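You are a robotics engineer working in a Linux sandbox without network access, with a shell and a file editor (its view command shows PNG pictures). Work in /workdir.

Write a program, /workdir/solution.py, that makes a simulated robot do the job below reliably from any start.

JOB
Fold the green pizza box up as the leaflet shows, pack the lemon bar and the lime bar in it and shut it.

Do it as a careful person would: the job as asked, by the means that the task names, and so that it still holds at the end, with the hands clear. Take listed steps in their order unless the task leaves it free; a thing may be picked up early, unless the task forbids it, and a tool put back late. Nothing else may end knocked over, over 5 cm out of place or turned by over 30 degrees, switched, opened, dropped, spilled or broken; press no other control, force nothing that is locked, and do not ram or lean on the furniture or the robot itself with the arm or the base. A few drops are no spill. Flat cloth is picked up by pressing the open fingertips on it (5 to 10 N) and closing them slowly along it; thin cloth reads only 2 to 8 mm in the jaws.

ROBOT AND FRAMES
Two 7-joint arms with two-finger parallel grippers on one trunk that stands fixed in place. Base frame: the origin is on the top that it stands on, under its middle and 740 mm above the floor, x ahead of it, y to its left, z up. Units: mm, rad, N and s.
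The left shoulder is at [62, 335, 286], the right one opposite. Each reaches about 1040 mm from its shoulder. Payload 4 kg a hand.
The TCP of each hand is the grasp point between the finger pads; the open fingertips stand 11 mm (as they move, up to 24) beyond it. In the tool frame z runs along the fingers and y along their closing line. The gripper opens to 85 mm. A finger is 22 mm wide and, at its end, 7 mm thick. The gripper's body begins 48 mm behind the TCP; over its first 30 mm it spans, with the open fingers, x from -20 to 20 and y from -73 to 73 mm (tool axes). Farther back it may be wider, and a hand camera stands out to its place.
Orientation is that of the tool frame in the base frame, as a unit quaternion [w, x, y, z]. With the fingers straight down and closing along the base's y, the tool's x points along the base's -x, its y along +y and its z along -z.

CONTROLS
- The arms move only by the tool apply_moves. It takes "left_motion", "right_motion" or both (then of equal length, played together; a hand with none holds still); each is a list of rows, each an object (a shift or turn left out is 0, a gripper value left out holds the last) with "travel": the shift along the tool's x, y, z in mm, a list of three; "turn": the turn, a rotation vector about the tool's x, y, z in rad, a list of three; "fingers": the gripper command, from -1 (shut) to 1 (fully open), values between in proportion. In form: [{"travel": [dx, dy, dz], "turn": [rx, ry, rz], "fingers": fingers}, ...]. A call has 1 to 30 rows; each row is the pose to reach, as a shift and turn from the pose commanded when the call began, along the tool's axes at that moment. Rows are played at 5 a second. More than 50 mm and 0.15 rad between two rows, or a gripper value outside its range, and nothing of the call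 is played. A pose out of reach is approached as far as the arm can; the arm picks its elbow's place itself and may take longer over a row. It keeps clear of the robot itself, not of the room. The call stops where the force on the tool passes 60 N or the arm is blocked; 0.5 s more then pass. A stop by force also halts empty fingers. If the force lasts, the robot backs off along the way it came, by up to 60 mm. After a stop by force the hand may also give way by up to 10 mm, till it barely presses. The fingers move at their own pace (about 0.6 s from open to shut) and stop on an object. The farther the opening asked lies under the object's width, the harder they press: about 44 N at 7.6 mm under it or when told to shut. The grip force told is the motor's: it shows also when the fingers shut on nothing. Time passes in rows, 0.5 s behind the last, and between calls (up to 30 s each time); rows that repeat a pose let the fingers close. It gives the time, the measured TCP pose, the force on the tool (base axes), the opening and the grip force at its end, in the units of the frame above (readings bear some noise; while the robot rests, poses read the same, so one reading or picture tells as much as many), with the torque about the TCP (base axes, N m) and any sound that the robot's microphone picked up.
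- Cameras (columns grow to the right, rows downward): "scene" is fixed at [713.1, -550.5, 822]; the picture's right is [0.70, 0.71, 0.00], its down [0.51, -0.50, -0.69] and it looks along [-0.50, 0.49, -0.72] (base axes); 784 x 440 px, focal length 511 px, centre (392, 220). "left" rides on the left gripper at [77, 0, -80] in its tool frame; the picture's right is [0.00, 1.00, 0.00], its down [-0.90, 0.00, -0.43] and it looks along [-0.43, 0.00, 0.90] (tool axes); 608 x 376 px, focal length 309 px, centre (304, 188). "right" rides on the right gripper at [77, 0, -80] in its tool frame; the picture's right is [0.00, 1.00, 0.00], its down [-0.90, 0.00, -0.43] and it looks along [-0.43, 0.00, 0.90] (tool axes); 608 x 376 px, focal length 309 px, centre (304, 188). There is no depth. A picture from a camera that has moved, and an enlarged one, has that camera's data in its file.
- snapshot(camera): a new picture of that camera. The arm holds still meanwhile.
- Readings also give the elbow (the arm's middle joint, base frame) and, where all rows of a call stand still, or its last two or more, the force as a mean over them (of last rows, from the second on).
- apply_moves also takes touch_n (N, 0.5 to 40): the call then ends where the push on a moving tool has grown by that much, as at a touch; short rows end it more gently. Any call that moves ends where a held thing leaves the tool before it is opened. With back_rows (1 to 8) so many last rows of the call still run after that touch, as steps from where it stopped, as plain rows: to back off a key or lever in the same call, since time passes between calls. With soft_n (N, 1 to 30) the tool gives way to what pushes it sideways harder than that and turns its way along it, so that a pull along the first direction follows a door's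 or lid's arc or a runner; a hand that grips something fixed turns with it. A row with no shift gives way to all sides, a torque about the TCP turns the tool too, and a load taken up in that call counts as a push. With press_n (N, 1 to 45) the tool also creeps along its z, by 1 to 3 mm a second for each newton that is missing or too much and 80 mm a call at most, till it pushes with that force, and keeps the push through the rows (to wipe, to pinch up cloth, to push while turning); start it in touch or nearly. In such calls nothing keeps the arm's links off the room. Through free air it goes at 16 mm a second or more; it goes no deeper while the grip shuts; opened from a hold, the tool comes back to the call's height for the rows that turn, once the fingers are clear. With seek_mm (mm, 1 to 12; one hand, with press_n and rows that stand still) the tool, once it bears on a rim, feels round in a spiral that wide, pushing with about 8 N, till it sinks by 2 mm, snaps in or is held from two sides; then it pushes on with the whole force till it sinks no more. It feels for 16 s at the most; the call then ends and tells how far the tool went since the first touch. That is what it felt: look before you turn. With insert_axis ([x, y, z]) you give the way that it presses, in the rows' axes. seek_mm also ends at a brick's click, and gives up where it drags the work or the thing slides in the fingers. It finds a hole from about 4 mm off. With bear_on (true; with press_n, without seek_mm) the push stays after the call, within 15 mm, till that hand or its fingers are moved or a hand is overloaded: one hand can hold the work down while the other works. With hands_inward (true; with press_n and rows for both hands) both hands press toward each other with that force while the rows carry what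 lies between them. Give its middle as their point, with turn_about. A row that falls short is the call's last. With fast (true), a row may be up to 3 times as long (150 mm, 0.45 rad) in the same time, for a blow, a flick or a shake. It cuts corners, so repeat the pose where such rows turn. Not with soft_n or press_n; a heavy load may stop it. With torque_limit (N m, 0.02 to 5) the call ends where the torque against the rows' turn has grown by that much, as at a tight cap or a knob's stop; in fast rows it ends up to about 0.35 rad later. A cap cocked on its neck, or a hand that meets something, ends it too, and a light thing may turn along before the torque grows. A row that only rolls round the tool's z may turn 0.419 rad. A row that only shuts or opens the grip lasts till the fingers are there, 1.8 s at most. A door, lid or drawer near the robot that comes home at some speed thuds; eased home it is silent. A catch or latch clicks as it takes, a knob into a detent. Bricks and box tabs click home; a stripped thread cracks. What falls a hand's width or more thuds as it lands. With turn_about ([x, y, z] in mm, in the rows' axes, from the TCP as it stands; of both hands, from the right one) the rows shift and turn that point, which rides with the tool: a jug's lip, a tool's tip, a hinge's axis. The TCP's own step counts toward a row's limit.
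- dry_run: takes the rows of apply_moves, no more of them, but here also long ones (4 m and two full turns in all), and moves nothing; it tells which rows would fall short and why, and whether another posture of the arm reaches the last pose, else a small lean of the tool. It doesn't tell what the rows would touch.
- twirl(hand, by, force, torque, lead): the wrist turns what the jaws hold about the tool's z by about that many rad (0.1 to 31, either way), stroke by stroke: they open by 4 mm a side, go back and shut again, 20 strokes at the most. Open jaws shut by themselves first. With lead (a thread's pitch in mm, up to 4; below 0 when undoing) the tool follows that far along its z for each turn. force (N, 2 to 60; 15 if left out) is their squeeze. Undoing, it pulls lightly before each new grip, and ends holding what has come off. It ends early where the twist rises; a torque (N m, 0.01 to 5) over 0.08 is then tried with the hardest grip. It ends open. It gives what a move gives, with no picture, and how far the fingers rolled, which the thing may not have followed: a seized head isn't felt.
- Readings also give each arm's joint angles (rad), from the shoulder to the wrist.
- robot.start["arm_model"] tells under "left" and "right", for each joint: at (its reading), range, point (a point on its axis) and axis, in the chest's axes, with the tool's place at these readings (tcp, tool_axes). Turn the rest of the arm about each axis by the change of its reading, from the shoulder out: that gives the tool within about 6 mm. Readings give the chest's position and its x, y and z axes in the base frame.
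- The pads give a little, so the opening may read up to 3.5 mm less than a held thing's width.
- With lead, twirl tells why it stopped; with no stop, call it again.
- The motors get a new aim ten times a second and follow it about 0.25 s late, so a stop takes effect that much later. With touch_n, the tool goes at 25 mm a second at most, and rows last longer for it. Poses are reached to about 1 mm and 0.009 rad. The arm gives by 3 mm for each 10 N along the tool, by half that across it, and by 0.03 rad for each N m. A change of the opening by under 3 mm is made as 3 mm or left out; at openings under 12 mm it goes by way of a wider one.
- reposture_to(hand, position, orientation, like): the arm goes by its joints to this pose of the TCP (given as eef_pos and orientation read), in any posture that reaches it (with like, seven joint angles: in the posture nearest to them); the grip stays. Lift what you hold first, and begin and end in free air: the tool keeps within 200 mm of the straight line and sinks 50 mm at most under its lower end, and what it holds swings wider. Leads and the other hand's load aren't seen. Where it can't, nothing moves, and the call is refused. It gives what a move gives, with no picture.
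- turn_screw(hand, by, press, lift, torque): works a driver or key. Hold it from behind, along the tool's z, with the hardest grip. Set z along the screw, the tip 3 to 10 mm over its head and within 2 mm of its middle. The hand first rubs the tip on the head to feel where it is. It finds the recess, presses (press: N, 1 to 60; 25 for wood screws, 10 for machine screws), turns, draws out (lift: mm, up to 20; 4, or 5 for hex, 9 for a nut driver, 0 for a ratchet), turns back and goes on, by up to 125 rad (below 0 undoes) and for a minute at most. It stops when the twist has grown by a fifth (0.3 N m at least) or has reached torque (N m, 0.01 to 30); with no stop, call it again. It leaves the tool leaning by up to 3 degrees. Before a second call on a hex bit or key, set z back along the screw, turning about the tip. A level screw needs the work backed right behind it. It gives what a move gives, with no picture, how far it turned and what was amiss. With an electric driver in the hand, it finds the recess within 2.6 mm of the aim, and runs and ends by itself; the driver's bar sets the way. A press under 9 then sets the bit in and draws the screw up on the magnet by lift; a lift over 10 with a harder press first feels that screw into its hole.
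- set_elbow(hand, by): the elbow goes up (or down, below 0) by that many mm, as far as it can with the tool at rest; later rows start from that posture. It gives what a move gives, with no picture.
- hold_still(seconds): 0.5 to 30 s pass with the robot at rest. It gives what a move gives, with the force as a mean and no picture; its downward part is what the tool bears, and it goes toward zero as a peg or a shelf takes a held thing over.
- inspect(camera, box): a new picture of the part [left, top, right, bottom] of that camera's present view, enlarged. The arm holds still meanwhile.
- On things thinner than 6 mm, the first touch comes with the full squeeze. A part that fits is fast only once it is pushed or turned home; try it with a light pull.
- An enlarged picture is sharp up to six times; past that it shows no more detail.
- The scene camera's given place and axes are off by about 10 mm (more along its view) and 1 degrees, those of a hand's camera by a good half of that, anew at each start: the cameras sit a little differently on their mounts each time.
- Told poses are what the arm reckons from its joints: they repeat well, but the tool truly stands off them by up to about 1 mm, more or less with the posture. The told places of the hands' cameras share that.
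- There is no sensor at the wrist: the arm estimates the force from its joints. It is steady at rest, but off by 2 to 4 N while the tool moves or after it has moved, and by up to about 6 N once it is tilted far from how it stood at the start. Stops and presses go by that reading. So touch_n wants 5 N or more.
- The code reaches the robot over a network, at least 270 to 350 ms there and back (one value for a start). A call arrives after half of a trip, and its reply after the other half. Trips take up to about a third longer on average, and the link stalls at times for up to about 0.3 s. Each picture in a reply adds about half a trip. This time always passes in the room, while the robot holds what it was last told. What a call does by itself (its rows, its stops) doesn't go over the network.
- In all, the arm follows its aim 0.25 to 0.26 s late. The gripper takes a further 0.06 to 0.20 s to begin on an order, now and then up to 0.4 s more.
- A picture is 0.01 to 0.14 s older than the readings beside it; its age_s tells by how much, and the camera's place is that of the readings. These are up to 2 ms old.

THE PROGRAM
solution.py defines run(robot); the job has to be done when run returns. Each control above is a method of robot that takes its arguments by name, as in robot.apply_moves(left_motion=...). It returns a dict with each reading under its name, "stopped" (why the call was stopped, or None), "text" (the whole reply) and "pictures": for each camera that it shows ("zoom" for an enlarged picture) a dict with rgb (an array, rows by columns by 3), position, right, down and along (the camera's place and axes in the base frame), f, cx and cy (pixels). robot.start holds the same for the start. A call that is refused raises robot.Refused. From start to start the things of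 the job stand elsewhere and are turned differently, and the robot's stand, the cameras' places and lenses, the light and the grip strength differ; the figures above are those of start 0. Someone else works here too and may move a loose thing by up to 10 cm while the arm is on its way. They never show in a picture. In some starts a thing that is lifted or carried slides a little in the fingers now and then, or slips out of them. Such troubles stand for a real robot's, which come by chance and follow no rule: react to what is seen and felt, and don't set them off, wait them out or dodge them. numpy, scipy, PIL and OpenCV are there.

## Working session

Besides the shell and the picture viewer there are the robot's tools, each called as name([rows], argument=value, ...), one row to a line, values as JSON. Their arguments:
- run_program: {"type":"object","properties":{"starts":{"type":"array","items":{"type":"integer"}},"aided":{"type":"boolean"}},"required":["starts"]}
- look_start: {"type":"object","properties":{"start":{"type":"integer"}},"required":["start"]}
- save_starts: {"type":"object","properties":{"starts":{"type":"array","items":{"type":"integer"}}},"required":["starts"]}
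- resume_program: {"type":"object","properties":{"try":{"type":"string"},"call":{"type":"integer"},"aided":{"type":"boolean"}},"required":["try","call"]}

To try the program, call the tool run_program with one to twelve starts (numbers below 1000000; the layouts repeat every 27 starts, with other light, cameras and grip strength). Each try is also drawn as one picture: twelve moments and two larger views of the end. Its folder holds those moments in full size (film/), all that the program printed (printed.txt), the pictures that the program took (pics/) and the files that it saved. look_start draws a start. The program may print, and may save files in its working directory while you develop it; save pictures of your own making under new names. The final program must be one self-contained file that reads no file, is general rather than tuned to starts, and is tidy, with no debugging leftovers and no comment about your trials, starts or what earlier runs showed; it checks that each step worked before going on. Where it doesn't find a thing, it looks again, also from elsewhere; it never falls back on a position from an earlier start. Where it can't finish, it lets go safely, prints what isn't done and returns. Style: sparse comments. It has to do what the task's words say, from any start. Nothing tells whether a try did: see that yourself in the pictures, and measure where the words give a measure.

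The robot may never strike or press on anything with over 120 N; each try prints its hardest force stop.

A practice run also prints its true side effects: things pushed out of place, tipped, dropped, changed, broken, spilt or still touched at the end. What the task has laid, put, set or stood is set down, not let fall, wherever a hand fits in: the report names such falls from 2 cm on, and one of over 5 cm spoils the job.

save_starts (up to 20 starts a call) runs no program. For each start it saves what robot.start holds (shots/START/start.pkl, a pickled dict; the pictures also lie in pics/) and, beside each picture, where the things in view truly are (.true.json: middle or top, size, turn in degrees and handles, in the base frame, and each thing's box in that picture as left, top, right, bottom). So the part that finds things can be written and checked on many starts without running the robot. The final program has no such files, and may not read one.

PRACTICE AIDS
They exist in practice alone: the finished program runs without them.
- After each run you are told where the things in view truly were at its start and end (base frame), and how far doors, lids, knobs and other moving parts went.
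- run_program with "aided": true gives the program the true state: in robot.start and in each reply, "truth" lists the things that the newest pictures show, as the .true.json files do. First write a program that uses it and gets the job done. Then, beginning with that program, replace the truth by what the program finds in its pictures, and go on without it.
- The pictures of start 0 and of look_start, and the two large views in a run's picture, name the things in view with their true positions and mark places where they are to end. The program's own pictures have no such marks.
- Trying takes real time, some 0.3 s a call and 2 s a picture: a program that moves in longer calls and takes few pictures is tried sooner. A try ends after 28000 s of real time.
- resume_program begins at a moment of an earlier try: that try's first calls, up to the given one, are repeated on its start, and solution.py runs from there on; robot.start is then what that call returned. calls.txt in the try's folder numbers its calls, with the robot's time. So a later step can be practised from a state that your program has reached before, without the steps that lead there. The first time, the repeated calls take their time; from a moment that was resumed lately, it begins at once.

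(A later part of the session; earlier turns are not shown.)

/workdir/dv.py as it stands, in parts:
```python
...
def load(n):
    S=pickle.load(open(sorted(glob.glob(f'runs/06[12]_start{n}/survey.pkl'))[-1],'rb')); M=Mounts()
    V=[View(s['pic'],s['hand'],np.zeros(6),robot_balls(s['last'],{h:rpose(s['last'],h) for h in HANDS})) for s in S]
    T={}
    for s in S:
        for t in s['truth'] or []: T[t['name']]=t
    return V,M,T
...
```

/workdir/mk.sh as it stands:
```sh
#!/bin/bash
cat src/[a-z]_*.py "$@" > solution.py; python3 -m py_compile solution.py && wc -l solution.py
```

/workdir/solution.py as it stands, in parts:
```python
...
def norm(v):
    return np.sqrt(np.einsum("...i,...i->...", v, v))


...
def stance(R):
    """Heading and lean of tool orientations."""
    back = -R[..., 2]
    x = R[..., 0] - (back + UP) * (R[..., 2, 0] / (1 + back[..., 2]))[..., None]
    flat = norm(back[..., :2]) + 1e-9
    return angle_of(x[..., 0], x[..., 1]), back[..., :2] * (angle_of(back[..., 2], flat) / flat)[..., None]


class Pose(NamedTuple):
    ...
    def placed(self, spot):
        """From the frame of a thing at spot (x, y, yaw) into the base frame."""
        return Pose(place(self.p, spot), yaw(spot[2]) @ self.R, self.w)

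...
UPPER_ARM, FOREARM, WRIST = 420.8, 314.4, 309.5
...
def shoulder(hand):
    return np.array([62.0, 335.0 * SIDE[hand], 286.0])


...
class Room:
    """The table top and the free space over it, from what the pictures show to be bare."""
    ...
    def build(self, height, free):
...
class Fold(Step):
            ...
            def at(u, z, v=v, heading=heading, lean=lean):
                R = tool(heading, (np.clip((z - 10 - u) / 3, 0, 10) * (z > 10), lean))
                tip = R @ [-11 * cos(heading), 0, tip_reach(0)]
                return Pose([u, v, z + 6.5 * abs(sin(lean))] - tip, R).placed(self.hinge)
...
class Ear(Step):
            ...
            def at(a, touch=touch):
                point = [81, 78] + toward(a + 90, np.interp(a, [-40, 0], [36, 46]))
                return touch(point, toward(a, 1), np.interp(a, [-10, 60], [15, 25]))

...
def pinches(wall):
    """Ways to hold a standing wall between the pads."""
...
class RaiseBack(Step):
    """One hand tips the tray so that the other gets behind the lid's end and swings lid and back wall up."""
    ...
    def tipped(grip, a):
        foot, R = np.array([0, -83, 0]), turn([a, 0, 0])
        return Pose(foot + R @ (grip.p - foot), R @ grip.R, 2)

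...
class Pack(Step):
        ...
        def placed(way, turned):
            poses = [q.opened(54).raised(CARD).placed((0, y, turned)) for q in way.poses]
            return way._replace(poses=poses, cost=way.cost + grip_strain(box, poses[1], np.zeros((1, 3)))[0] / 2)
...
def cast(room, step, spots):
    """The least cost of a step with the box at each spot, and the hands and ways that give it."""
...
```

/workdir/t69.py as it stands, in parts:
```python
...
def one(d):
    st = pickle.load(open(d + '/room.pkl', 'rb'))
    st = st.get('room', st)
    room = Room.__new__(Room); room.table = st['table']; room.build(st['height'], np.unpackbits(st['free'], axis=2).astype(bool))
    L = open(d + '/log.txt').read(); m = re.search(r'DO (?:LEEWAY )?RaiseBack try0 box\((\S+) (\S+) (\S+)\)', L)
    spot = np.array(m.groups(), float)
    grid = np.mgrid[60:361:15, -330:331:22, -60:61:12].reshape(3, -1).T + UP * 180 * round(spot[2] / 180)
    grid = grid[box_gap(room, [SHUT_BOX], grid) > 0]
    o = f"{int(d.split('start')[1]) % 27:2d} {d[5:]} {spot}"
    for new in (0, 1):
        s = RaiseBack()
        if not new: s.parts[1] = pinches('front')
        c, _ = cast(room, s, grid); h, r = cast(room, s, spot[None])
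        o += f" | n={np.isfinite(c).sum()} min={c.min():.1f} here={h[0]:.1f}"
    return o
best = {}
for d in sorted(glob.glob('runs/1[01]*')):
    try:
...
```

```bash
cd /workdir && sed -i "s/np.unpackbits(st\['free'\], axis=2).astype(bool))/np.unpackbits(st['free'], axis=2).astype(bool) if 'free' in st else np.ones((130, 220, 40), bool))/; s/glob.glob('runs\/1\[01\]\*')/glob.glob('runs\/1[01]*') + glob.glob('runs\/09*')/" t69.py && time python3 t69.py 2>&1 | tail -30
```

```text
 0 114_start1161 [312.  -2. 167.] | n=2200 min=0.0 here=0.7 | n=2141 min=0.0 here=0.7
 1 107_start1135 [233.  42. 179.] | n=1350 min=0.0 here=0.7 | n=1293 min=0.0 here=0.9
 2 114_start1163 [211. -88.   0.] | n=431 min=0.0 here=1.2 | n=414 min=0.0 here=1.3
 3 114_start1164 [212.  86. 180.] | n=1495 min=0.0 here=1.2 | n=1439 min=0.0 here=1.3
 4 114_start1165 [265.  46. 179.] | n=1480 min=0.0 here=0.4 | n=1423 min=0.0 here=0.6
 5 105_start1031 [ 261. -310.   13.] | n=102 min=0.1 here=0.2 | n=101 min=0.1 here=0.2
 6 114_start1167 [261.  22. 180.] | n=1513 min=0.0 here=0.2 | n=1455 min=0.0 here=0.3
 7 103_start1033 [165.  67. 192.] | n=278 min=0.0 here=2.0 | n=254 min=0.0 here=3.1
 8 114_start1169 [233.  43. 179.] | n=1476 min=0.0 here=0.7 | n=1417 min=0.0 here=0.9
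 9 107_start1143 [225.  88. 180.] | n=1442 min=0.0 here=0.8 | n=1385 min=0.0 here=1.1
10 096_start145 [211.  89. 180.] | n=1507 min=0.0 here=1.2 | n=1448 min=0.0 here=1.3
11 114_start1172 [231.  66. 179.] | n=1493 min=0.0 here=0.9 | n=1435 min=0.0 here=1.0
12 103_start147 [233.  44. 179.] | n=1393 min=0.0 here=0.7 | n=1335 min=0.0 here=0.9
13 107_start1147 [261.  67. 179.] | n=1498 min=0.0 here=0.4 | n=1440 min=0.0 here=0.6
14 107_start1148 [230.  88. 180.] | n=1499 min=0.0 here=0.8 | n=1440 min=0.0 here=1.1
15 114_start1176 [ 167. -110.  -12.] | n=752 min=0.0 here=1.6 | n=722 min=0.0 here=5.1
16 103_start1069 [ 239. -332.   12.] | n=79 min=0.1 here=0.4 | n=76 min=0.1 here=0.7
17 114_start1178 [ 197. -111.    0.] | n=292 min=0.0 here=1.7 | n=282 min=0.0 here=2.5
18 114_start1179 [166. -22. -12.] | n=386 min=0.0 here=1.0 | n=375 min=0.0 here=1.8
19 103_start1099 [301. -91.  36.] | n=468 min=0.0 here=0.9 | n=449 min=0.0 here=2.1
20 107_start1154 [261.  -1. 180.] | n=1496 min=0.0 here=0.2 | n=1439 min=0.0 here=0.2
21 105_start1047 [227.  87. 180.] | n=1445 min=0.0 here=0.8 | n=1380 min=0.0 here=1.1
22 105_start1048 [225.  20. 180.] | n=1506 min=0.0 here=0.6 | n=1446 min=0.0 here=0.9
23 114_start1184 [210. -20.   0.] | n=827 min=0.0 here=1.0 | n=795 min=0.0 here=1.2
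24 114_start1185 [263.  66. 179.] | n=1433 min=0.0 here=0.4 | n=1379 min=0.0 here=0.6
25 107_start241 [213.  87. 180.] | n=1482 min=0.0 here=1.1 | n=1425 min=0.0 here=1.3
26 105_start1052 [210.  86. 180.] | n=1517 min=0.0 here=1.3 | n=1459 min=0.0 here=1.4
real	0m57.044s
user	1m48.384s
sys	0m2.295s
```

```bash
cd /workdir && cat > t70.py <<'E'
from solution import *
import pickle
def far(hand, q): return norm(q.p - WRIST * q.R[:, 2] - shoulder(hand))
for spot, x, lean, a in (((166, -22, -12), 0, 10, 5), ((194, -66, 0), 42, 0, 5), ((180.6, 1, -12), 0, 0, 9), ((197, -69, 0), 42, 10, 9)):
    for w in pinches('front'):
        hd, ln = stance(w.at.R)
        if abs(w.at.p[0] - x) < 1 and abs(ln[0] - lean) < 1 and abs(hd) < 1:
            print(spot, x, lean, [round(far('right', RaiseBack.tipped(w.at, b).placed(np.array(spot, float)))) for b in (0, a, 9)])
st = pickle.load(open('runs/114_start1179/room.pkl', 'rb'))
room = Room.__new__(Room); room.table = st['table']; room.build(st['height'], np.unpackbits(st['free'], axis=2).astype(bool))
for spot in ((166, -22, -12), (180.6, 1, -12), (194, -66, 0)):
    c, r = cast(room, RaiseBack(), np.array([spot], float))
    print(spot, c, {h: (w.poses[-1].p.round(), [np.round(v) for v in stance(w.poses[-1].R)], [round(far(h, q.placed(np.array(spot, float)))) for q in w.poses]) for h, w in r[0].items()})
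E
python3 t70.py
```

```text
(166, -22, -12) 0 10 [273, 245, 223]
(194, -66, 0) 42 0 [267, 245, 230]
(180.6, 1, -12) 0 0 [287, 234, 234]
(197, -69, 0) 42 10 [304, 273, 273]
(166, -22, -12) [1.76991498] {'left': (array([ 22.,  78., 210.]), [np.float64(90.0), array([16., 12.])], [325, 294, 332, 401]), 'right': (array([ 42., -78.,  43.]), [np.float64(0.0), array([20.,  0.])], [344, 274, 314])}
(180.6, 1, -12) [0.84479305] {'left': (array([ 21.,  78., 210.]), [np.float64(90.0), array([ 8., 12.])], [306, 270, 306, 371]), 'right': (array([ 42., -78.,  43.]), [np.float64(0.0), array([10.,  0.])], [350, 269, 316])}
(194, -66, 0) [2.54319103] {'left': (array([ 22.,  78., 210.]), [np.float64(90.0), array([16., 12.])], [282, 246, 313, 413]), 'right': (array([ 42., -78.,  43.]), [np.float64(0.0), array([10.,  0.])], [339, 272, 304])}
```

```bash
cd /workdir && ./mk.sh && awk 'length > 120' solution.py | wc -l && grep -nE "truth|LOG|pickle|open\(" solution.py | head; python3 -m pyflakes solution.py 2>&1 | head; sed -n '/^class RaiseBack/,/^def bar_grip/p' solution.py; cp solution.py cand_115.txt
```

```text
2262 solution.py
0
python3.13: No module named pyflakes
class RaiseBack(Step):
    """One hand tips the tray so that the other gets behind the lid's end and swings lid and back wall up."""
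    name, result, watch = "raising the back wall", {"back": 40}, {"back": (0, 70)}
    seen_from_afar = True
    shapes = [{**LID_READY, "back": a} for a in (8, 30, 60, 90)]

    def __init__(self):
        ways = []
        for x, heading, lean in itertools.product((-20, 20), (90, 270), (0, -8, 8, -16, 16)):
            def at(u, z, x=x, R=tool(heading, (lean, 12)), edge=-11 * sin(heading)):
                return Pose(np.array([x, END_Y + u, z]) - R @ [edge, 0, tip_reach(0) - 14], R)
            poses = [over(at(225, 43)), at(225, 43), at(*self.arc(50)), at(*self.arc(95))]
            ways.append(Way(poses, at, (lean / 20) ** 2))
        grips = [way._replace(poses=[way.poses[0], self.tipped(way.at, 9), way.at]) for way in pinches("front")]
        self.parts = [ways, grips]

    @staticmethod
    def tipped(grip, a):
        foot, R = np.array([0, -83, 0]), turn([a, 0, 0])
        return Pose(foot + R @ (grip.p - foot), R @ grip.R, 2)

    @staticmethod
    def arc(a, r=202):
        return r * cos(a) + 1.5 * sin(a), 1.5 + r * sin(a)

    def perform(self, angles, attempt, hand, holder):
        at, tipped = hand.at, functools.partial(self.tipped, holder.at)
        holder.pinch()
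        hand.go(30, at(225, 43))
        holder.go(5, *map(tipped, (3, 6, 9)))
        idle, r = hand.force() - holder.force(), 202
        hand.go(6, at(208, 36), at(200 - 1.5 * attempt, 36))
        holder.go(5, *map(tipped, (6, 3, 0)))
        # The lid's end clings to the finger, and more than a light push along the lid buckles it.
        for a in (14, 20, 27, 35, 45):
            push = (hand.force() - holder.force() - idle)[1] / 2
            r = min(r + np.clip(push - 2.2, 0, 3) / 1.5, 206.5 - attempt)
            hand.go(20, at(*self.arc(a, r)))
        hand.go(20, *[at(*self.arc(a, r)) for a in range(55, 96, 10)])
        hand.arms.wait(5)
        hand.go(20, *[at(*self.arc(a, r)) for a in range(80, 29, -10)], at(215, 100))

    def done(self, angles):
        return angles.get("back", 0) > 25


def bar_grip(lean, along=0):
```

run_program(starts=[261,248,250,259,262,258,260,253,255,257,268,269])

```text
start 261: the program ran to its end; ended at 1014 s after 519 calls; force stops 0; side effects: none; picture: runs/115_start261/film.png
truly, at the start (base frame, mm): green pizza box middle [167.0, 1.0, 2.0], turned 12.0 degrees; lemon bar middle [-5.0, -216.0, 10.0], turned -19.0 degrees; lime bar middle [181.0, -254.0, 10.0], turned -12.0 degrees; loaf tin middle [495.0, -280.0, 35.0], turned -84.0 degrees; leaflet middle [440.0, 198.0, 133.0], turned -100.0 degrees; green pizza box right front ear middle [289.0, -84.0, 2.0], turned to -0.0 degrees (shut 90.0, open 0.0); green pizza box right side middle [268.0, 21.0, 2.0], turned to -0.0 degrees (shut 90.0, open 0.0)
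truly, at the end (base frame, mm): green pizza box lid middle [181.0, -70.0, 50.0], turned to 91.2 degrees (shut 90.0, open 0.0); green pizza box left lid wing middle [108.0, -73.0, 30.0], turned to 88.0 degrees (shut 90.0, open 0.0); green pizza box left side middle [105.0, -75.0, 27.0], turned to 90.3 degrees (shut 90.0, open 0.0); green pizza box right lid wing middle [254.0, -73.0, 30.0], turned to 88.0 degrees (shut 90.0, open 0.0); green pizza box right side middle [258.0, -75.0, 27.0], turned to 89.9 degrees (shut 90.0, open 0.0); green pizza box back wall middle [181.0, 6.0, 27.0], turned to 90.5 degrees (shut 90.0, open 0.0); green pizza box wall top middle [181.0, -153.0, 53.0], turned to 79.5 degrees (shut 90.0, open 0.0); green pizza box lid flap middle [181.0, -142.0, 27.0], turned to 101.3 degrees (shut 90.0, open 0.0); green pizza box inner wall middle [181.0, -150.0, 29.0], turned to 99.5 degrees (shut 90.0, open 0.0); green pizza box front wall middle [181.0, -157.0, 27.0], turned to 89.5 degrees (shut 90.0, open 0.0); leaflet middle [440.0, 198.0, 133.0], turned -100.0 degrees; loaf tin middle [495.0, -280.0, 35.0], turned -84.0 degrees
truly, parts that move: green pizza box right front ear turns from 90 (shut) to 0 (open) degrees: -0 at the start, -68.1 to 158.7 on the way, 89.6 at the end; green pizza box right side turns from 90 (shut) to 0 (open) degrees: -0 at the start, -0 to 157.7 on the way, 89.9 at the end; green pizza box lid turns from 90 (shut) to 0 (open) degrees: 0 at the start, -0.8 to 91.2 on the way, 91.2 at the end; green pizza box right lid wing turns from 90 (shut) to 0 (open) degrees: 0 at the start, 0 to 104 on the way, 88 at the end; green pizza box back wall turns from 90 (shut) to 0 (open) degrees: -0 at the start, -2.9 to 90.5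 on the way, 90.5 at the end; green pizza box right back ear turns from 90 (shut) to 0 (open) degrees: 0 at the start, -68 to 160.6 on the way, 91.9 at the end; green pizza box lid flap turns from 90 (shut) to 0 (open) degrees: 0 at the start, -0.1 to 172 on the way, 101.3 at the end; green pizza box left lid wing turns from 90 (shut) to 0 (open) degrees: 0 at the start, -0.1 to 105.9 on the way, 88 at the end
The box is folded, holds both bars and is shut.

start 248: the program ran to its end; ended at 1165 s after 600 calls; force stops 0; side effects: none; picture: runs/115_start248/film.png
truly, at the start (base frame, mm): green pizza box middle [50.0, 179.0, 2.0], turned 5.0 degrees; lemon bar middle [18.0, -181.0, 10.0], turned 175.0 degrees; green pizza box inside top [50.0, 180.0, 3.0], turned 5.0 degrees; lime bar middle [272.0, -172.0, 10.0], turned 82.0 degrees; loaf tin middle [445.0, -230.0, 35.0], turned -84.0 degrees; leaflet middle [343.0, 240.0, 133.0], turned -86.0 degrees; green pizza box right side middle [152.0, 187.0, 2.0], turned to -0.0 degrees (shut 90.0, open 0.0); green pizza box right back ear middle [143.0, 294.0, 2.0], turned to 0.0 degrees (shut 90.0, open 0.0)
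truly, at the end (base frame, mm): green pizza box middle [182.0, -53.0, 2.0], turned 12.0 degrees; green pizza box lid middle [181.0, -49.0, 51.0], turned to 90.8 degrees (shut 90.0, open 0.0); green pizza box right lid wing middle [253.0, -37.0, 31.0], turned to 88.0 degrees (shut 90.0, open 0.0); green pizza box right side middle [257.0, -38.0, 27.0], turned to 90.0 degrees (shut 90.0, open 0.0); green pizza box wall top middle [198.0, -130.0, 53.0], turned to 78.8 degrees (shut 90.0, open 0.0); green pizza box back wall middle [165.0, 26.0, 27.0], turned to 90.5 degrees (shut 90.0, open 0.0); green pizza box right front ear middle [244.0, -120.0, 27.0], turned to 89.6 degrees (shut 90.0, open 0.0); green pizza box inner wall middle [197.0, -126.0, 29.0], turned to 100.3 degrees (shut 90.0, open 0.0); green pizza box front wall middle [199.0, -133.0, 27.0], turned to 89.6 degrees (shut 90.0, open 0.0); green pizza box left lid wing middle [110.0, -67.0, 31.0], turned to 88.1 degrees (shut 90.0, open 0.0); green pizza box left side middle [107.0, -69.0, 27.0], turned to 90.8 degrees (shut 90.0, open 0.0); leaflet middle [343.0, 240.0, 133.0], turned -86.0 degrees; loaf tin middle [445.0, -230.0, 35.0], turned -84.0 degrees
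truly, parts that move: green pizza box right side turns from 90 (shut) to 0 (open) degrees: -0 at the start, -0.1 to 155.1 on the way, 90 at the end; green pizza box right back ear turns from 90 (shut) to 0 (open) degrees: 0 at the start, -59.7 to 157.2 on the way, 90 at the end; green pizza box right front ear turns from 90 (shut) to 0 (open) degrees: -0 at the start, -59.7 to 158.9 on the way, 89.6 at the end; green pizza box front wall turns from 90 (shut) to 0 (open) degrees: -0 at the start, -0.1 to 90.2 on the way, 89.6 at the end; green pizza box back wall turns from 90 (shut) to 0 (open) degrees: -0 at the start, -2.9 to 90.5 on the way, 90.5 at the end; green pizza box wall top turns from 90 (shut) to 0 (open) degrees: -0 at the start, -0 to 80.2 on the way, 78.8 at the end; green pizza box inner wall turns from 90 (shut) to 0 (open) degrees: 0 at the start, 0 to 110 on the way, 100.3 at the end; green pizza box right lid wing turns from 90 (shut) to 0 (open) degrees: 0 at the start, -0.1 to 105.4 on the way, 88 at the end
The box is folded, holds both bars and is shut.

start 250: the program ran to its end; ended at 924 s after 476 calls; force stops 0; side effects: none; picture: runs/115_start250/film.png
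truly, at the start (base frame, mm): green pizza box middle [101.0, -161.0, 2.0], turned -172.0 degrees; lemon bar middle [104.0, 98.0, 10.0], turned 91.0 degrees; green pizza box inside top [101.0, -163.0, 3.0], turned -172.0 degrees; lime bar middle [70.0, 198.0, 10.0], turned 117.0 degrees; green pizza box left lid wing middle [220.0, -360.0, 2.0], turned to 0.0 degrees (shut 90.0, open 0.0); green pizza box left back ear middle [216.0, -254.0, 2.0], turned to 0.0 degrees (shut 90.0, open 0.0); green pizza box lid flap middle [141.0, -465.0, 2.0], turned to 0.0 degrees (shut 90.0, open 0.0); green pizza box lid middle [128.0, -369.0, 2.0], turned to 0.0 degrees (shut 90.0, open 0.0)
truly, at the end (base frame, mm): green pizza box middle [164.0, 74.0, 2.0], turned -169.0 degrees; green pizza box inside top [164.0, 72.0, 3.0], turned -169.0 degrees; green pizza box lid middle [165.0, 69.0, 50.0], turned to 91.2 degrees (shut 90.0, open 0.0); green pizza box back wall middle [180.0, -6.0, 27.0], turned to 90.5 degrees (shut 90.0, open 0.0); green pizza box left lid wing middle [236.0, 86.0, 31.0], turned to 88.0 degrees (shut 90.0, open 0.0); green pizza box right lid wing middle [93.0, 58.0, 31.0], turned to 87.9 degrees (shut 90.0, open 0.0); green pizza box wall top middle [149.0, 151.0, 53.0], turned to 80.0 degrees (shut 90.0, open 0.0); green pizza box left side middle [239.0, 89.0, 27.0], turned to 90.1 degrees (shut 90.0, open 0.0); green pizza box right side middle [89.0, 59.0, 27.0], turned to 89.7 degrees (shut 90.0, open 0.0); green pizza box lid flap middle [151.0, 140.0, 27.0], turned to 99.5 degrees (shut 90.0, open 0.0); green pizza box inner wall middle [149.0, 147.0, 29.0], turned to 99.1 degrees (shut 90.0, open 0.0); green pizza box front wall middle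 [148.0, 154.0, 27.0], turned to 89.5 degrees (shut 90.0, open 0.0); green pizza box right front ear middle [102.0, 141.0, 27.0], turned to 89.6 degrees (shut 90.0, open 0.0)
truly, parts that move: green pizza box left lid wing turns from 90 (shut) to 0 (open) degrees: 0 at the start, -0.1 to 105.1 on the way, 88 at the end; green pizza box left back ear turns from 90 (shut) to 0 (open) degrees: 0 at the start, -71.3 to 160.6 on the way, 91.9 at the end; green pizza box lid flap turns from 90 (shut) to 0 (open) degrees: 0 at the start, 0 to 170.9 on the way, 99.5 at the end; green pizza box lid turns from 90 (shut) to 0 (open) degrees: 0 at the start, -0.8 to 91.2 on the way, 91.2 at the end; green pizza box inner wall turns from 90 (shut) to 0 (open) degrees: 0 at the start, 0 to 107.7 on the way, 99.1 at the end; green pizza box left side turns from 90 (shut) to 0 (open) degrees: -0 at the start, -0.1 to 158.7 on the way, 90.1 at the end; green pizza box back wall turns from 90 (shut) to 0 (open) degrees: -0 at the start, -4.3 to 90.5 on the way, 90.5 at the end; green pizza box left front ear turns from 90 (shut) to 0 (open) degrees: -0 at the start, -71.3 to 157.9 on the way, 89.6 at the end
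The box is folded, holds both bars and is shut.

start 259: the program ran to its end; ended at 1170 s after 580 calls; force stops 0; side effects: none; picture: runs/115_start259/film.png
truly, at the start (base frame, mm): green pizza box middle [48.0, 151.0, 2.0], turned 2.0 degrees; lemon bar middle [58.0, -177.0, 10.0], turned 4.0 degrees; green pizza box inside top [48.0, 152.0, 3.0], turned 2.0 degrees; lime bar middle [263.0, -208.0, 10.0], turned -58.0 degrees; leaflet middle [357.0, 196.0, 133.0], turned -87.0 degrees; loaf tin middle [445.0, -230.0, 35.0], turned -84.0 degrees; green pizza box right front ear middle [154.0, 46.0, 2.0], turned to -0.0 degrees (shut 90.0, open 0.0); green pizza box right side middle [151.0, 154.0, 2.0], turned to -0.0 degrees (shut 90.0, open 0.0); green pizza box right back ear middle [147.0, 261.0, 2.0], turned to 0.0 degrees (shut 90.0, open 0.0); green pizza box front wall middle [52.0, 43.0, 2.0], turned to -0.0 degrees (shut 90.0, open 0.0); green pizza box wall top middle [53.0, 14.0, 2.0], turned to -0.0 degrees (shut 90.0, open 0.0); green pizza box inner wall middle [54.0, -14.0, 2.0], turned to 0.0 degrees (shut 90.0, open 0.0)
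truly, at the end (base frame, mm): green pizza box middle [181.0, -51.0, 2.0], turned 12.0 degrees; green pizza box lid middle [180.0, -46.0, 51.0], turned to 90.9 degrees (shut 90.0, open 0.0); green pizza box right lid wing middle [251.0, -34.0, 31.0], turned to 87.9 degrees (shut 90.0, open 0.0); green pizza box right side middle [256.0, -35.0, 27.0], turned to 89.8 degrees (shut 90.0, open 0.0); green pizza box wall top middle [197.0, -128.0, 53.0], turned to 79.1 degrees (shut 90.0, open 0.0); green pizza box back wall middle [163.0, 29.0, 27.0], turned to 90.5 degrees (shut 90.0, open 0.0); green pizza box inner wall middle [197.0, -124.0, 29.0], turned to 100.0 degrees (shut 90.0, open 0.0); green pizza box front wall middle [198.0, -131.0, 27.0], turned to 89.6 degrees (shut 90.0, open 0.0); green pizza box left lid wing middle [109.0, -65.0, 31.0], turned to 87.9 degrees (shut 90.0, open 0.0); green pizza box left side middle [106.0, -67.0, 27.0], turned to 89.8 degrees (shut 90.0, open 0.0); leaflet middle [357.0, 196.0, 133.0], turned -87.0 degrees; loaf tin middle [445.0, -230.0, 35.0], turned -84.0 degrees
truly, parts that move: green pizza box right front ear turns from 90 (shut) to 0 (open) degrees: -0 at the start, -65.2 to 158.8 on the way, 89.6 at the end; green pizza box right side turns from 90 (shut) to 0 (open) degrees: -0 at the start, -0.1 to 156.9 on the way, 89.8 at the end; green pizza box right back ear turns from 90 (shut) to 0 (open) degrees: 0 at the start, -65.5 to 158.3 on the way, 90.5 at the end; green pizza box front wall turns from 90 (shut) to 0 (open) degrees: -0 at the start, -0.2 to 90.5 on the way, 89.6 at the end; green pizza box wall top turns from 90 (shut) to 0 (open) degrees: -0 at the start, -0.1 to 80.2 on the way, 79.1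 at the end; green pizza box inner wall turns from 90 (shut) to 0 (open) degrees: 0 at the start, 0 to 109.7 on the way, 100 at the end; green pizza box back wall turns from 90 (shut) to 0 (open) degrees: -0 at the start, -2.6 to 90.5 on the way, 90.5 at the end; green pizza box right lid wing turns from 90 (shut) to 0 (open) degrees: 0 at the start, -0.1 to 103.2 on the way, 87.9 at the end
The box is folded, holds both bars and is shut.

start 262: the program ran to its end; ended at 877 s after 463 calls; force stops 0; side effects: none; picture: runs/115_start262/film.png
truly, at the start (base frame, mm): green pizza box middle [161.0, 138.0, 2.0], turned -3.0 degrees; lemon bar middle [216.0, -281.0, 10.0], turned 22.0 degrees; green pizza box inside top [161.0, 139.0, 3.0], turned -3.0 degrees; lime bar middle [42.0, -147.0, 10.0], turned 68.0 degrees; loaf tin middle [495.0, -280.0, 35.0], turned -84.0 degrees; green pizza box right front ear middle [256.0, 24.0, 2.0], turned to -0.0 degrees (shut 90.0, open 0.0); leaflet middle [430.0, 244.0, 133.0], turned -93.0 degrees; green pizza box right side middle [263.0, 131.0, 2.0], turned to -0.0 degrees (shut 90.0, open 0.0); green pizza box front wall middle [154.0, 30.0, 2.0], turned to -0.0 degrees (shut 90.0, open 0.0); green pizza box wall top middle [153.0, 2.0, 2.0], turned to -0.0 degrees (shut 90.0, open 0.0); green pizza box inner wall middle [151.0, -27.0, 2.0], turned to 0.0 degrees (shut 90.0, open 0.0); green pizza box right back ear middle [269.0, 238.0, 2.0], turned to 0.0 degrees (shut 90.0, open 0.0); green pizza box back wall middle [167.0, 245.0, 2.0], turned to -0.0 degrees (shut 90.0, open 0.0); green pizza box left front ear middle [53.0, 36.0, 2.0], turned to -0.0 degrees (shut 90.0, open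 0.0); green pizza box left side middle [59.0, 144.0, 2.0], turned to -0.0 degrees (shut 90.0, open 0.0); green pizza box right lid wing middle [265.0, 344.0, 2.0], turned to 0.0 degrees (shut 90.0, open 0.0)
truly, at the end (base frame, mm): green pizza box inside top [194.0, -50.0, 3.0], turned 12.0 degrees; green pizza box lid middle [194.0, -47.0, 50.0], turned to 91.8 degrees (shut 90.0, open 0.0); green pizza box back wall middle [177.0, 28.0, 27.0], turned to 90.5 degrees (shut 90.0, open 0.0); green pizza box wall top middle [211.0, -129.0, 53.0], turned to 78.6 degrees (shut 90.0, open 0.0); green pizza box left lid wing middle [123.0, -66.0, 30.0], turned to 88.0 degrees (shut 90.0, open 0.0); green pizza box left side middle [120.0, -68.0, 27.0], turned to 90.3 degrees (shut 90.0, open 0.0); green pizza box right lid wing middle [265.0, -34.0, 30.0], turned to 88.1 degrees (shut 90.0, open 0.0); green pizza box right side middle [269.0, -36.0, 27.0], turned to 91.0 degrees (shut 90.0, open 0.0); green pizza box lid flap middle [209.0, -117.0, 26.0], turned to 100.9 degrees (shut 90.0, open 0.0); green pizza box inner wall middle [211.0, -125.0, 29.0], turned to 100.5 degrees (shut 90.0, open 0.0); green pizza box front wall middle [212.0, -132.0, 27.0], turned to 89.6 degrees (shut 90.0, open 0.0); loaf tin middle [495.0, -280.0, 35.0], turned -84.0 degrees; leaflet middle [430.0, 244.0, 133.0], turned -93.0 degrees
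truly, parts that move: green pizza box right front ear turns from 90 (shut) to 0 (open) degrees: -0 at the start, -71.4 to 156.2 on the way, 89.6 at the end; green pizza box right side turns from 90 (shut) to 0 (open) degrees: -0 at the start, -0.1 to 158.7 on the way, 91 at the end; green pizza box front wall turns from 90 (shut) to 0 (open) degrees: -0 at the start, -0 to 90.3 on the way, 89.6 at the end; green pizza box wall top turns from 90 (shut) to 0 (open) degrees: -0 at the start, -0 to 81.2 on the way, 78.6 at the end; green pizza box inner wall turns from 90 (shut) to 0 (open) degrees: 0 at the start, 0 to 115.2 on the way, 100.5 at the end; green pizza box right back ear turns from 90 (shut) to 0 (open) degrees: 0 at the start, -71.3 to 157.8 on the way, 90.3 at the end; green pizza box back wall turns from 90 (shut) to 0 (open) degrees: -0 at the start, -3.8 to 90.5 on the way, 90.5 at the end; green pizza box left front ear turns from 90 (shut) to 0 (open) degrees: -0 at the start, -66.2 to 154.5 on the way, 89.6 at the end
The box is folded, holds both bars and is shut.

start 258: the program ran to its end; ended at 795 s after 422 calls; force stops 0; side effects: none; picture: runs/115_start258/film.png
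truly, at the start (base frame, mm): green pizza box middle [217.0, 118.0, 2.0], turned 17.0 degrees; lemon bar middle [22.0, -172.0, 10.0], turned -178.0 degrees; green pizza box inside top [216.0, 120.0, 3.0], turned 17.0 degrees; lime bar middle [317.0, -205.0, 10.0], turned 129.0 degrees; leaflet middle [467.0, 216.0, 133.0], turned -87.0 degrees; loaf tin middle [495.0, -280.0, 35.0], turned -84.0 degrees; green pizza box right side middle [315.0, 148.0, 2.0], turned to -0.0 degrees (shut 90.0, open 0.0); green pizza box right front ear middle [346.0, 45.0, 2.0], turned to -0.0 degrees (shut 90.0, open 0.0); green pizza box right back ear middle [284.0, 250.0, 2.0], turned to 0.0 degrees (shut 90.0, open 0.0); green pizza box front wall middle [248.0, 15.0, 2.0], turned to -0.0 degrees (shut 90.0, open 0.0); green pizza box wall top middle [256.0, -12.0, 2.0], turned to -0.0 degrees (shut 90.0, open 0.0); green pizza box inner wall middle [264.0, -39.0, 2.0], turned to 0.0 degrees (shut 90.0, open 0.0); green pizza box back wall middle [186.0, 221.0, 2.0], turned to -0.0 degrees (shut 90.0, open 0.0); green pizza box right lid wing middle [243.0, 348.0, 2.0], turned to 0.0 degrees (shut 90.0, open 0.0)
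truly, at the end (base frame, mm): green pizza box middle [216.0, -74.0, 2.0], turned 0.0 degrees; green pizza box inside top [216.0, -73.0, 3.0], turned 0.0 degrees; green pizza box right lid wing middle [288.0, -72.0, 30.0], turned to 88.0 degrees (shut 90.0, open 0.0); green pizza box lid middle [215.0, -70.0, 50.0], turned to 91.4 degrees (shut 90.0, open 0.0); green pizza box right side middle [292.0, -74.0, 27.0], turned to 89.9 degrees (shut 90.0, open 0.0); green pizza box left lid wing middle [143.0, -73.0, 30.0], turned to 88.0 degrees (shut 90.0, open 0.0); green pizza box left side middle [139.0, -75.0, 27.0], turned to 89.9 degrees (shut 90.0, open 0.0); green pizza box wall top middle [216.0, -153.0, 53.0], turned to 79.7 degrees (shut 90.0, open 0.0); green pizza box right front ear middle [263.0, -153.0, 27.0], turned to 89.6 degrees (shut 90.0, open 0.0); green pizza box back wall middle [215.0, 7.0, 27.0], turned to 90.5 degrees (shut 90.0, open 0.0); green pizza box lid flap middle [216.0, -142.0, 27.0], turned to 101.0 degrees (shut 90.0, open 0.0); green pizza box inner wall middle [216.0, -149.0, 29.0], turned to 99.4 degrees (shut 90.0, open 0.0); green pizza box front wall middle [216.0, -156.0, 27.0], turned to 89.5 degrees (shut 90.0, open 0.0); leaflet middle [467.0, 216.0, 133.0], turned -87.0 degrees; loaf tin middle [495.0, -280.0, 35.0], turned -84.0 degrees
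truly, parts that move: green pizza box right side turns from 90 (shut) to 0 (open) degrees: -0 at the start, -0.1 to 159 on the way, 89.9 at the end; green pizza box right front ear turns from 90 (shut) to 0 (open) degrees: -0 at the start, -72.2 to 159.7 on the way, 89.6 at the end; green pizza box right back ear turns from 90 (shut) to 0 (open) degrees: 0 at the start, -72.2 to 161.7 on the way, 92.4 at the end; green pizza box front wall turns from 90 (shut) to 0 (open) degrees: -0 at the start, -0.2 to 90.5 on the way, 89.5 at the end; green pizza box wall top turns from 90 (shut) to 0 (open) degrees: -0 at the start, -0.1 to 81 on the way, 79.7 at the end; green pizza box inner wall turns from 90 (shut) to 0 (open) degrees: 0 at the start, 0 to 109.4 on the way, 99.4 at the end; green pizza box back wall turns from 90 (shut) to 0 (open) degrees: -0 at the start, -4.8 to 90.5 on the way, 90.5 at the end; green pizza box right lid wing turns from 90 (shut) to 0 (open) degrees: 0 at the start, -0.1 to 104.7 on the way, 88 at the end
The box is folded, holds both bars and is shut.

start 260: the program ran to its end; ended at 1009 s after 551 calls; force stops 0; side effects: none; picture: runs/115_start260/film.png
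truly, at the start (base frame, mm): green pizza box middle [187.0, 111.0, 2.0], turned -3.0 degrees; lemon bar middle [45.0, -147.0, 10.0], turned 51.0 degrees; green pizza box inside top [188.0, 112.0, 3.0], turned -3.0 degrees; lime bar middle [212.0, -126.0, 10.0], turned 83.0 degrees; leaflet middle [428.0, 165.0, 133.0], turned -89.0 degrees; loaf tin middle [445.0, -230.0, 35.0], turned -84.0 degrees; green pizza box right side middle [289.0, 106.0, 2.0], turned to -0.0 degrees (shut 90.0, open 0.0); green pizza box right back ear middle [294.0, 212.0, 2.0], turned to 0.0 degrees (shut 90.0, open 0.0); green pizza box right front ear middle [284.0, -2.0, 2.0], turned to -0.0 degrees (shut 90.0, open 0.0); green pizza box right lid wing middle [289.0, 319.0, 2.0], turned to 0.0 degrees (shut 90.0, open 0.0); green pizza box back wall middle [193.0, 218.0, 2.0], turned to -0.0 degrees (shut 90.0, open 0.0); green pizza box front wall middle [182.0, 4.0, 2.0], turned to -0.0 degrees (shut 90.0, open 0.0); green pizza box wall top middle [181.0, -25.0, 2.0], turned to -0.0 degrees (shut 90.0, open 0.0); green pizza box inner wall middle [179.0, -54.0, 2.0], turned to 0.0 degrees (shut 90.0, open 0.0); green pizza box lid middle [198.0, 320.0, 2.0], turned to 0.0 degrees (shut 90.0, open 0.0); green pizza box left side middle [85.0, 116.0, 2.0], turned to -0.0 degrees (shut 90.0, open 0.0)
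truly, at the end (base frame, mm): green pizza box middle [181.0, -96.0, 2.0], turned 0.0 degrees; green pizza box inside top [181.0, -94.0, 3.0], turned 0.0 degrees; green pizza box lid middle [181.0, -91.0, 50.0], turned to 91.5 degrees (shut 90.0, open 0.0); green pizza box back wall middle [181.0, -14.0, 27.0], turned to 90.5 degrees (shut 90.0, open 0.0); green pizza box left lid wing middle [108.0, -94.0, 30.0], turned to 88.0 degrees (shut 90.0, open 0.0); green pizza box right lid wing middle [254.0, -94.0, 30.0], turned to 88.0 degrees (shut 90.0, open 0.0); green pizza box left side middle [104.0, -96.0, 27.0], turned to 89.8 degrees (shut 90.0, open 0.0); green pizza box right side middle [258.0, -96.0, 27.0], turned to 89.8 degrees (shut 90.0, open 0.0); green pizza box wall top middle [181.0, -174.0, 53.0], turned to 80.0 degrees (shut 90.0, open 0.0); green pizza box inner wall middle [181.0, -171.0, 29.0], turned to 99.1 degrees (shut 90.0, open 0.0); green pizza box front wall middle [181.0, -178.0, 27.0], turned to 89.5 degrees (shut 90.0, open 0.0); green pizza box right front ear middle [228.0, -174.0, 27.0], turned to 89.6 degrees (shut 90.0, open 0.0); loaf tin middle [445.0, -230.0, 35.0], turned -84.0 degrees; leaflet middle [428.0, 165.0, 133.0], turned -89.0 degrees
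truly, parts that move: green pizza box right side turns from 90 (shut) to 0 (open) degrees: -0 at the start, -0.1 to 156.4 on the way, 89.8 at the end; green pizza box right back ear turns from 90 (shut) to 0 (open) degrees: 0 at the start, -63.7 to 159 on the way, 90.7 at the end; green pizza box right front ear turns from 90 (shut) to 0 (open) degrees: -0 at the start, -63.8 to 155.3 on the way, 89.6 at the end; green pizza box right lid wing turns from 90 (shut) to 0 (open) degrees: 0 at the start, -0.1 to 103 on the way, 88 at the end; green pizza box back wall turns from 90 (shut) to 0 (open) degrees: -0 at the start, -3.1 to 90.5 on the way, 90.5 at the end; green pizza box front wall turns from 90 (shut) to 0 (open) degrees: -0 at the start, -0.1 to 90.5 on the way, 89.5 at the end; green pizza box wall top turns from 90 (shut) to 0 (open) degrees: -0 at the start, -0.1 to 80.9 on the way, 80 at the end; green pizza box inner wall turns from 90 (shut) to 0 (open) degrees: 0 at the start, 0 to 106.2 on the way, 99.1 at the end
The box is folded, holds both bars and is shut.

start 253: the program ran to its end; ended at 833 s after 438 calls; force stops 0; side effects: none; picture: runs/115_start253/film.png
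truly, at the start (base frame, mm): green pizza box middle [206.0, -179.0, 2.0], turned -163.0 degrees; lemon bar middle [149.0, 112.0, 10.0], turned -126.0 degrees; green pizza box inside top [206.0, -180.0, 3.0], turned -163.0 degrees; lime bar middle [20.0, 144.0, 10.0], turned 136.0 degrees; green pizza box left back ear middle [335.0, -250.0, 2.0], turned to 0.0 degrees (shut 90.0, open 0.0); green pizza box left front ear middle [271.0, -46.0, 2.0], turned to -0.0 degrees (shut 90.0, open 0.0); green pizza box left lid wing middle [356.0, -354.0, 2.0], turned to 0.0 degrees (shut 90.0, open 0.0); green pizza box left side middle [303.0, -148.0, 2.0], turned to -0.0 degrees (shut 90.0, open 0.0); green pizza box back wall middle [237.0, -281.0, 2.0], turned to -0.0 degrees (shut 90.0, open 0.0); green pizza box lid middle [267.0, -378.0, 2.0], turned to -0.0 degrees (shut 90.0, open 0.0); green pizza box inner wall middle [157.0, -21.0, 2.0], turned to -0.0 degrees (shut 90.0, open 0.0); green pizza box wall top middle [165.0, -49.0, 2.0], turned to -0.0 degrees (shut 90.0, open 0.0); green pizza box front wall middle [174.0, -76.0, 2.0], turned to -0.0 degrees (shut 90.0, open 0.0); green pizza box lid flap middle [296.0, -471.0, 2.0], turned to 0.0 degrees (shut 90.0, open 0.0)
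truly, at the end (base frame, mm): green pizza box inside top [212.0, 91.0, 3.0], turned -178.0 degrees; green pizza box back wall middle [215.0, 12.0, 27.0], turned to 90.5 degrees (shut 90.0, open 0.0); green pizza box lid middle [212.0, 88.0, 50.0], turned to 91.1 degrees (shut 90.0, open 0.0); green pizza box left lid wing middle [285.0, 94.0, 31.0], turned to 87.9 degrees (shut 90.0, open 0.0); green pizza box left side middle [289.0, 96.0, 27.0], turned to 89.8 degrees (shut 90.0, open 0.0); green pizza box right lid wing middle [140.0, 89.0, 31.0], turned to 88.0 degrees (shut 90.0, open 0.0); green pizza box right side middle [136.0, 90.0, 27.0], turned to 90.0 degrees (shut 90.0, open 0.0); green pizza box wall top middle [210.0, 171.0, 53.0], turned to 79.4 degrees (shut 90.0, open 0.0); green pizza box lid flap middle [210.0, 160.0, 28.0], turned to 100.5 degrees (shut 90.0, open 0.0); green pizza box inner wall middle [210.0, 168.0, 29.0], turned to 99.6 degrees (shut 90.0, open 0.0); green pizza box front wall middle [209.0, 175.0, 27.0], turned to 89.5 degrees (shut 90.0, open 0.0)
truly, parts that move: green pizza box left back ear turns from 90 (shut) to 0 (open) degrees: 0 at the start, -69.5 to 158.1 on the way, 90.4 at the end; green pizza box left front ear turns from 90 (shut) to 0 (open) degrees: -0 at the start, -69.5 to 159.7 on the way, 89.6 at the end; green pizza box left lid wing turns from 90 (shut) to 0 (open) degrees: 0 at the start, -0.1 to 103.5 on the way, 87.9 at the end; green pizza box left side turns from 90 (shut) to 0 (open) degrees: -0 at the start, -0.1 to 158.1 on the way, 89.8 at the end; green pizza box back wall turns from 90 (shut) to 0 (open) degrees: -0 at the start, -3.8 to 90.5 on the way, 90.5 at the end; green pizza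 box lid turns from 90 (shut) to 0 (open) degrees: -0 at the start, -0.7 to 91.1 on the way, 91.1 at the end; green pizza box inner wall turns from 90 (shut) to 0 (open) degrees: -0 at the start, -0 to 116.2 on the way, 99.6 at the end; green pizza box wall top turns from 90 (shut) to 0 (open) degrees: -0 at the start, -0.1 to 80.6 on the way, 79.4 at the end
The box is folded, holds both bars and is shut.

start 255: the program ran to its end; ended at 897 s after 467 calls; force stops 0; side effects: none; picture: runs/115_start255/film.png
truly, at the start (base frame, mm): green pizza box middle [188.0, -116.0, 2.0], turned -167.0 degrees; lemon bar middle [226.0, 226.0, 10.0], turned -40.0 degrees; green pizza box inside top [189.0, -117.0, 3.0], turned -167.0 degrees; lime bar middle [115.0, 125.0, 10.0], turned -11.0 degrees; green pizza box left back ear middle [312.0, -196.0, 2.0], turned to 0.0 degrees (shut 90.0, open 0.0); green pizza box left side middle [288.0, -92.0, 2.0], turned to -0.0 degrees (shut 90.0, open 0.0); green pizza box left front ear middle [263.0, 12.0, 2.0], turned to -0.0 degrees (shut 90.0, open 0.0); green pizza box left lid wing middle [326.0, -301.0, 2.0], turned to 0.0 degrees (shut 90.0, open 0.0); green pizza box back wall middle [213.0, -220.0, 2.0], turned to -0.0 degrees (shut 90.0, open 0.0); green pizza box lid middle [236.0, -319.0, 2.0], turned to 0.0 degrees (shut 90.0, open 0.0); green pizza box front wall middle [164.0, -11.0, 2.0], turned to -0.0 degrees (shut 90.0, open 0.0); green pizza box wall top middle [157.0, 17.0, 2.0], turned to -0.0 degrees (shut 90.0, open 0.0); green pizza box inner wall middle [151.0, 45.0, 2.0], turned to 0.0 degrees (shut 90.0, open 0.0); green pizza box lid flap middle [258.0, -414.0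, 2.0], turned to 0.0 degrees (shut 90.0, open 0.0); green pizza box right back ear middle [113.0, -243.0, 2.0], turned to 0.0 degrees (shut 90.0, open 0.0); green pizza box right side middle [89.0, -139.0, 2.0], turned to -0.0 degrees (shut 90.0, open 0.0)
truly, at the end (base frame, mm): green pizza box inside top [233.0, 49.0, 3.0], turned 179.0 degrees; green pizza box lid middle [233.0, 46.0, 50.0], turned to 91.5 degrees (shut 90.0, open 0.0); green pizza box left lid wing middle [305.0, 48.0, 30.0], turned to 88.1 degrees (shut 90.0, open 0.0); green pizza box left side middle [309.0, 50.0, 27.0], turned to 91.0 degrees (shut 90.0, open 0.0); green pizza box wall top middle [234.0, 129.0, 53.0], turned to 79.9 degrees (shut 90.0, open 0.0); green pizza box lid flap middle [233.0, 117.0, 27.0], turned to 101.2 degrees (shut 90.0, open 0.0); green pizza box inner wall middle [234.0, 125.0, 29.0], turned to 99.2 degrees (shut 90.0, open 0.0); green pizza box front wall middle [234.0, 132.0, 27.0], turned to 89.5 degrees (shut 90.0, open 0.0); green pizza box back wall middle [232.0, -31.0, 27.0], turned to 90.4 degrees (shut 90.0, open 0.0); green pizza box right lid wing middle [160.0, 49.0, 30.0], turned to 87.9 degrees (shut 90.0, open 0.0); green pizza box right side middle [156.0, 51.0, 27.0], turned to 89.8 degrees (shut 90.0, open 0.0)
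truly, parts that move: green pizza box left back ear turns from 90 (shut) to 0 (open) degrees: 0 at the start, -69.5 to 157.1 on the way, 89.9 at the end; green pizza box left side turns from 90 (shut) to 0 (open) degrees: -0 at the start, -0.1 to 158.2 on the way, 91 at the end; green pizza box left front ear turns from 90 (shut) to 0 (open) degrees: -0 at the start, -69.5 to 158.4 on the way, 89.6 at the end; green pizza box left lid wing turns from 90 (shut) to 0 (open) degrees: 0 at the start, -0.2 to 105.1 on the way, 88.1 at the end; green pizza box back wall turns from 90 (shut) to 0 (open) degrees: -0 at the start, -3.4 to 90.5 on the way, 90.4 at the end; green pizza box lid turns from 90 (shut) to 0 (open) degrees: 0 at the start, -0.7 to 91.5 on the way, 91.5 at the end; green pizza box front wall turns from 90 (shut) to 0 (open) degrees: -0 at the start, -0.2 to 90.2 on the way, 89.5 at the end; green pizza box wall top turns from 90 (shut) to 0 (open) degrees: -0 at the start, -0.8 to 80.9 on the way, 79.9 at the end
The box is folded, holds both bars and is shut.

start 257: the program ran to its end; ended at 989 s after 531 calls; force stops 0; side effects: none; picture: runs/115_start257/film.png
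truly, at the start (base frame, mm): green pizza box middle [182.0, -98.0, 2.0], turned -151.0 degrees; lemon bar middle [169.0, 279.0, 10.0], turned -168.0 degrees; green pizza box inside top [183.0, -99.0, 3.0], turned -151.0 degrees; lime bar middle [235.0, 110.0, 10.0], turned -108.0 degrees; green pizza box left back ear middle [323.0, -142.0, 2.0], turned to 0.0 degrees (shut 90.0, open 0.0); green pizza box left lid wing middle [365.0, -240.0, 2.0], turned to 0.0 degrees (shut 90.0, open 0.0); green pizza box left side middle [271.0, -48.0, 2.0], turned to -0.0 degrees (shut 90.0, open 0.0); green pizza box back wall middle [234.0, -192.0, 2.0], turned to -0.0 degrees (shut 90.0, open 0.0); green pizza box lid middle [283.0, -281.0, 2.0], turned to -0.0 degrees (shut 90.0, open 0.0); green pizza box left front ear middle [219.0, 46.0, 2.0], turned to -0.0 degrees (shut 90.0, open 0.0); green pizza box lid flap middle [330.0, -366.0, 2.0], turned to 0.0 degrees (shut 90.0, open 0.0); green pizza box right lid wing middle [204.0, -328.0, 2.0], turned to 0.0 degrees (shut 90.0, open 0.0); green pizza box front wall middle [130.0, -4.0, 2.0], turned to -0.0 degrees (shut 90.0, open 0.0); green pizza box right back ear middle [144.0, -241.0, 2.0], turned to 0.0 degrees (shut 90.0, open 0.0)
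truly, at the end (base frame, mm): green pizza box inside top [226.0, 92.0, 3.0], turned 179.0 degrees; green pizza box lid middle [226.0, 89.0, 50.0], turned to 91.4 degrees (shut 90.0, open 0.0); green pizza box back wall middle [225.0, 12.0, 27.0], turned to 90.5 degrees (shut 90.0, open 0.0); green pizza box left lid wing middle [299.0, 91.0, 30.0], turned to 88.1 degrees (shut 90.0, open 0.0); green pizza box left side middle [302.0, 93.0, 27.0], turned to 90.9 degrees (shut 90.0, open 0.0); green pizza box right lid wing middle [153.0, 93.0, 30.0], turned to 87.9 degrees (shut 90.0, open 0.0); green pizza box right side middle [149.0, 95.0, 27.0], turned to 89.7 degrees (shut 90.0, open 0.0); green pizza box wall top middle [227.0, 172.0, 53.0], turned to 79.9 degrees (shut 90.0, open 0.0); green pizza box lid flap middle [227.0, 161.0, 27.0], turned to 101.0 degrees (shut 90.0, open 0.0); green pizza box inner wall middle [227.0, 168.0, 29.0], turned to 99.2 degrees (shut 90.0, open 0.0); green pizza box front wall middle [227.0, 175.0, 27.0], turned to 89.5 degrees (shut 90.0, open 0.0)
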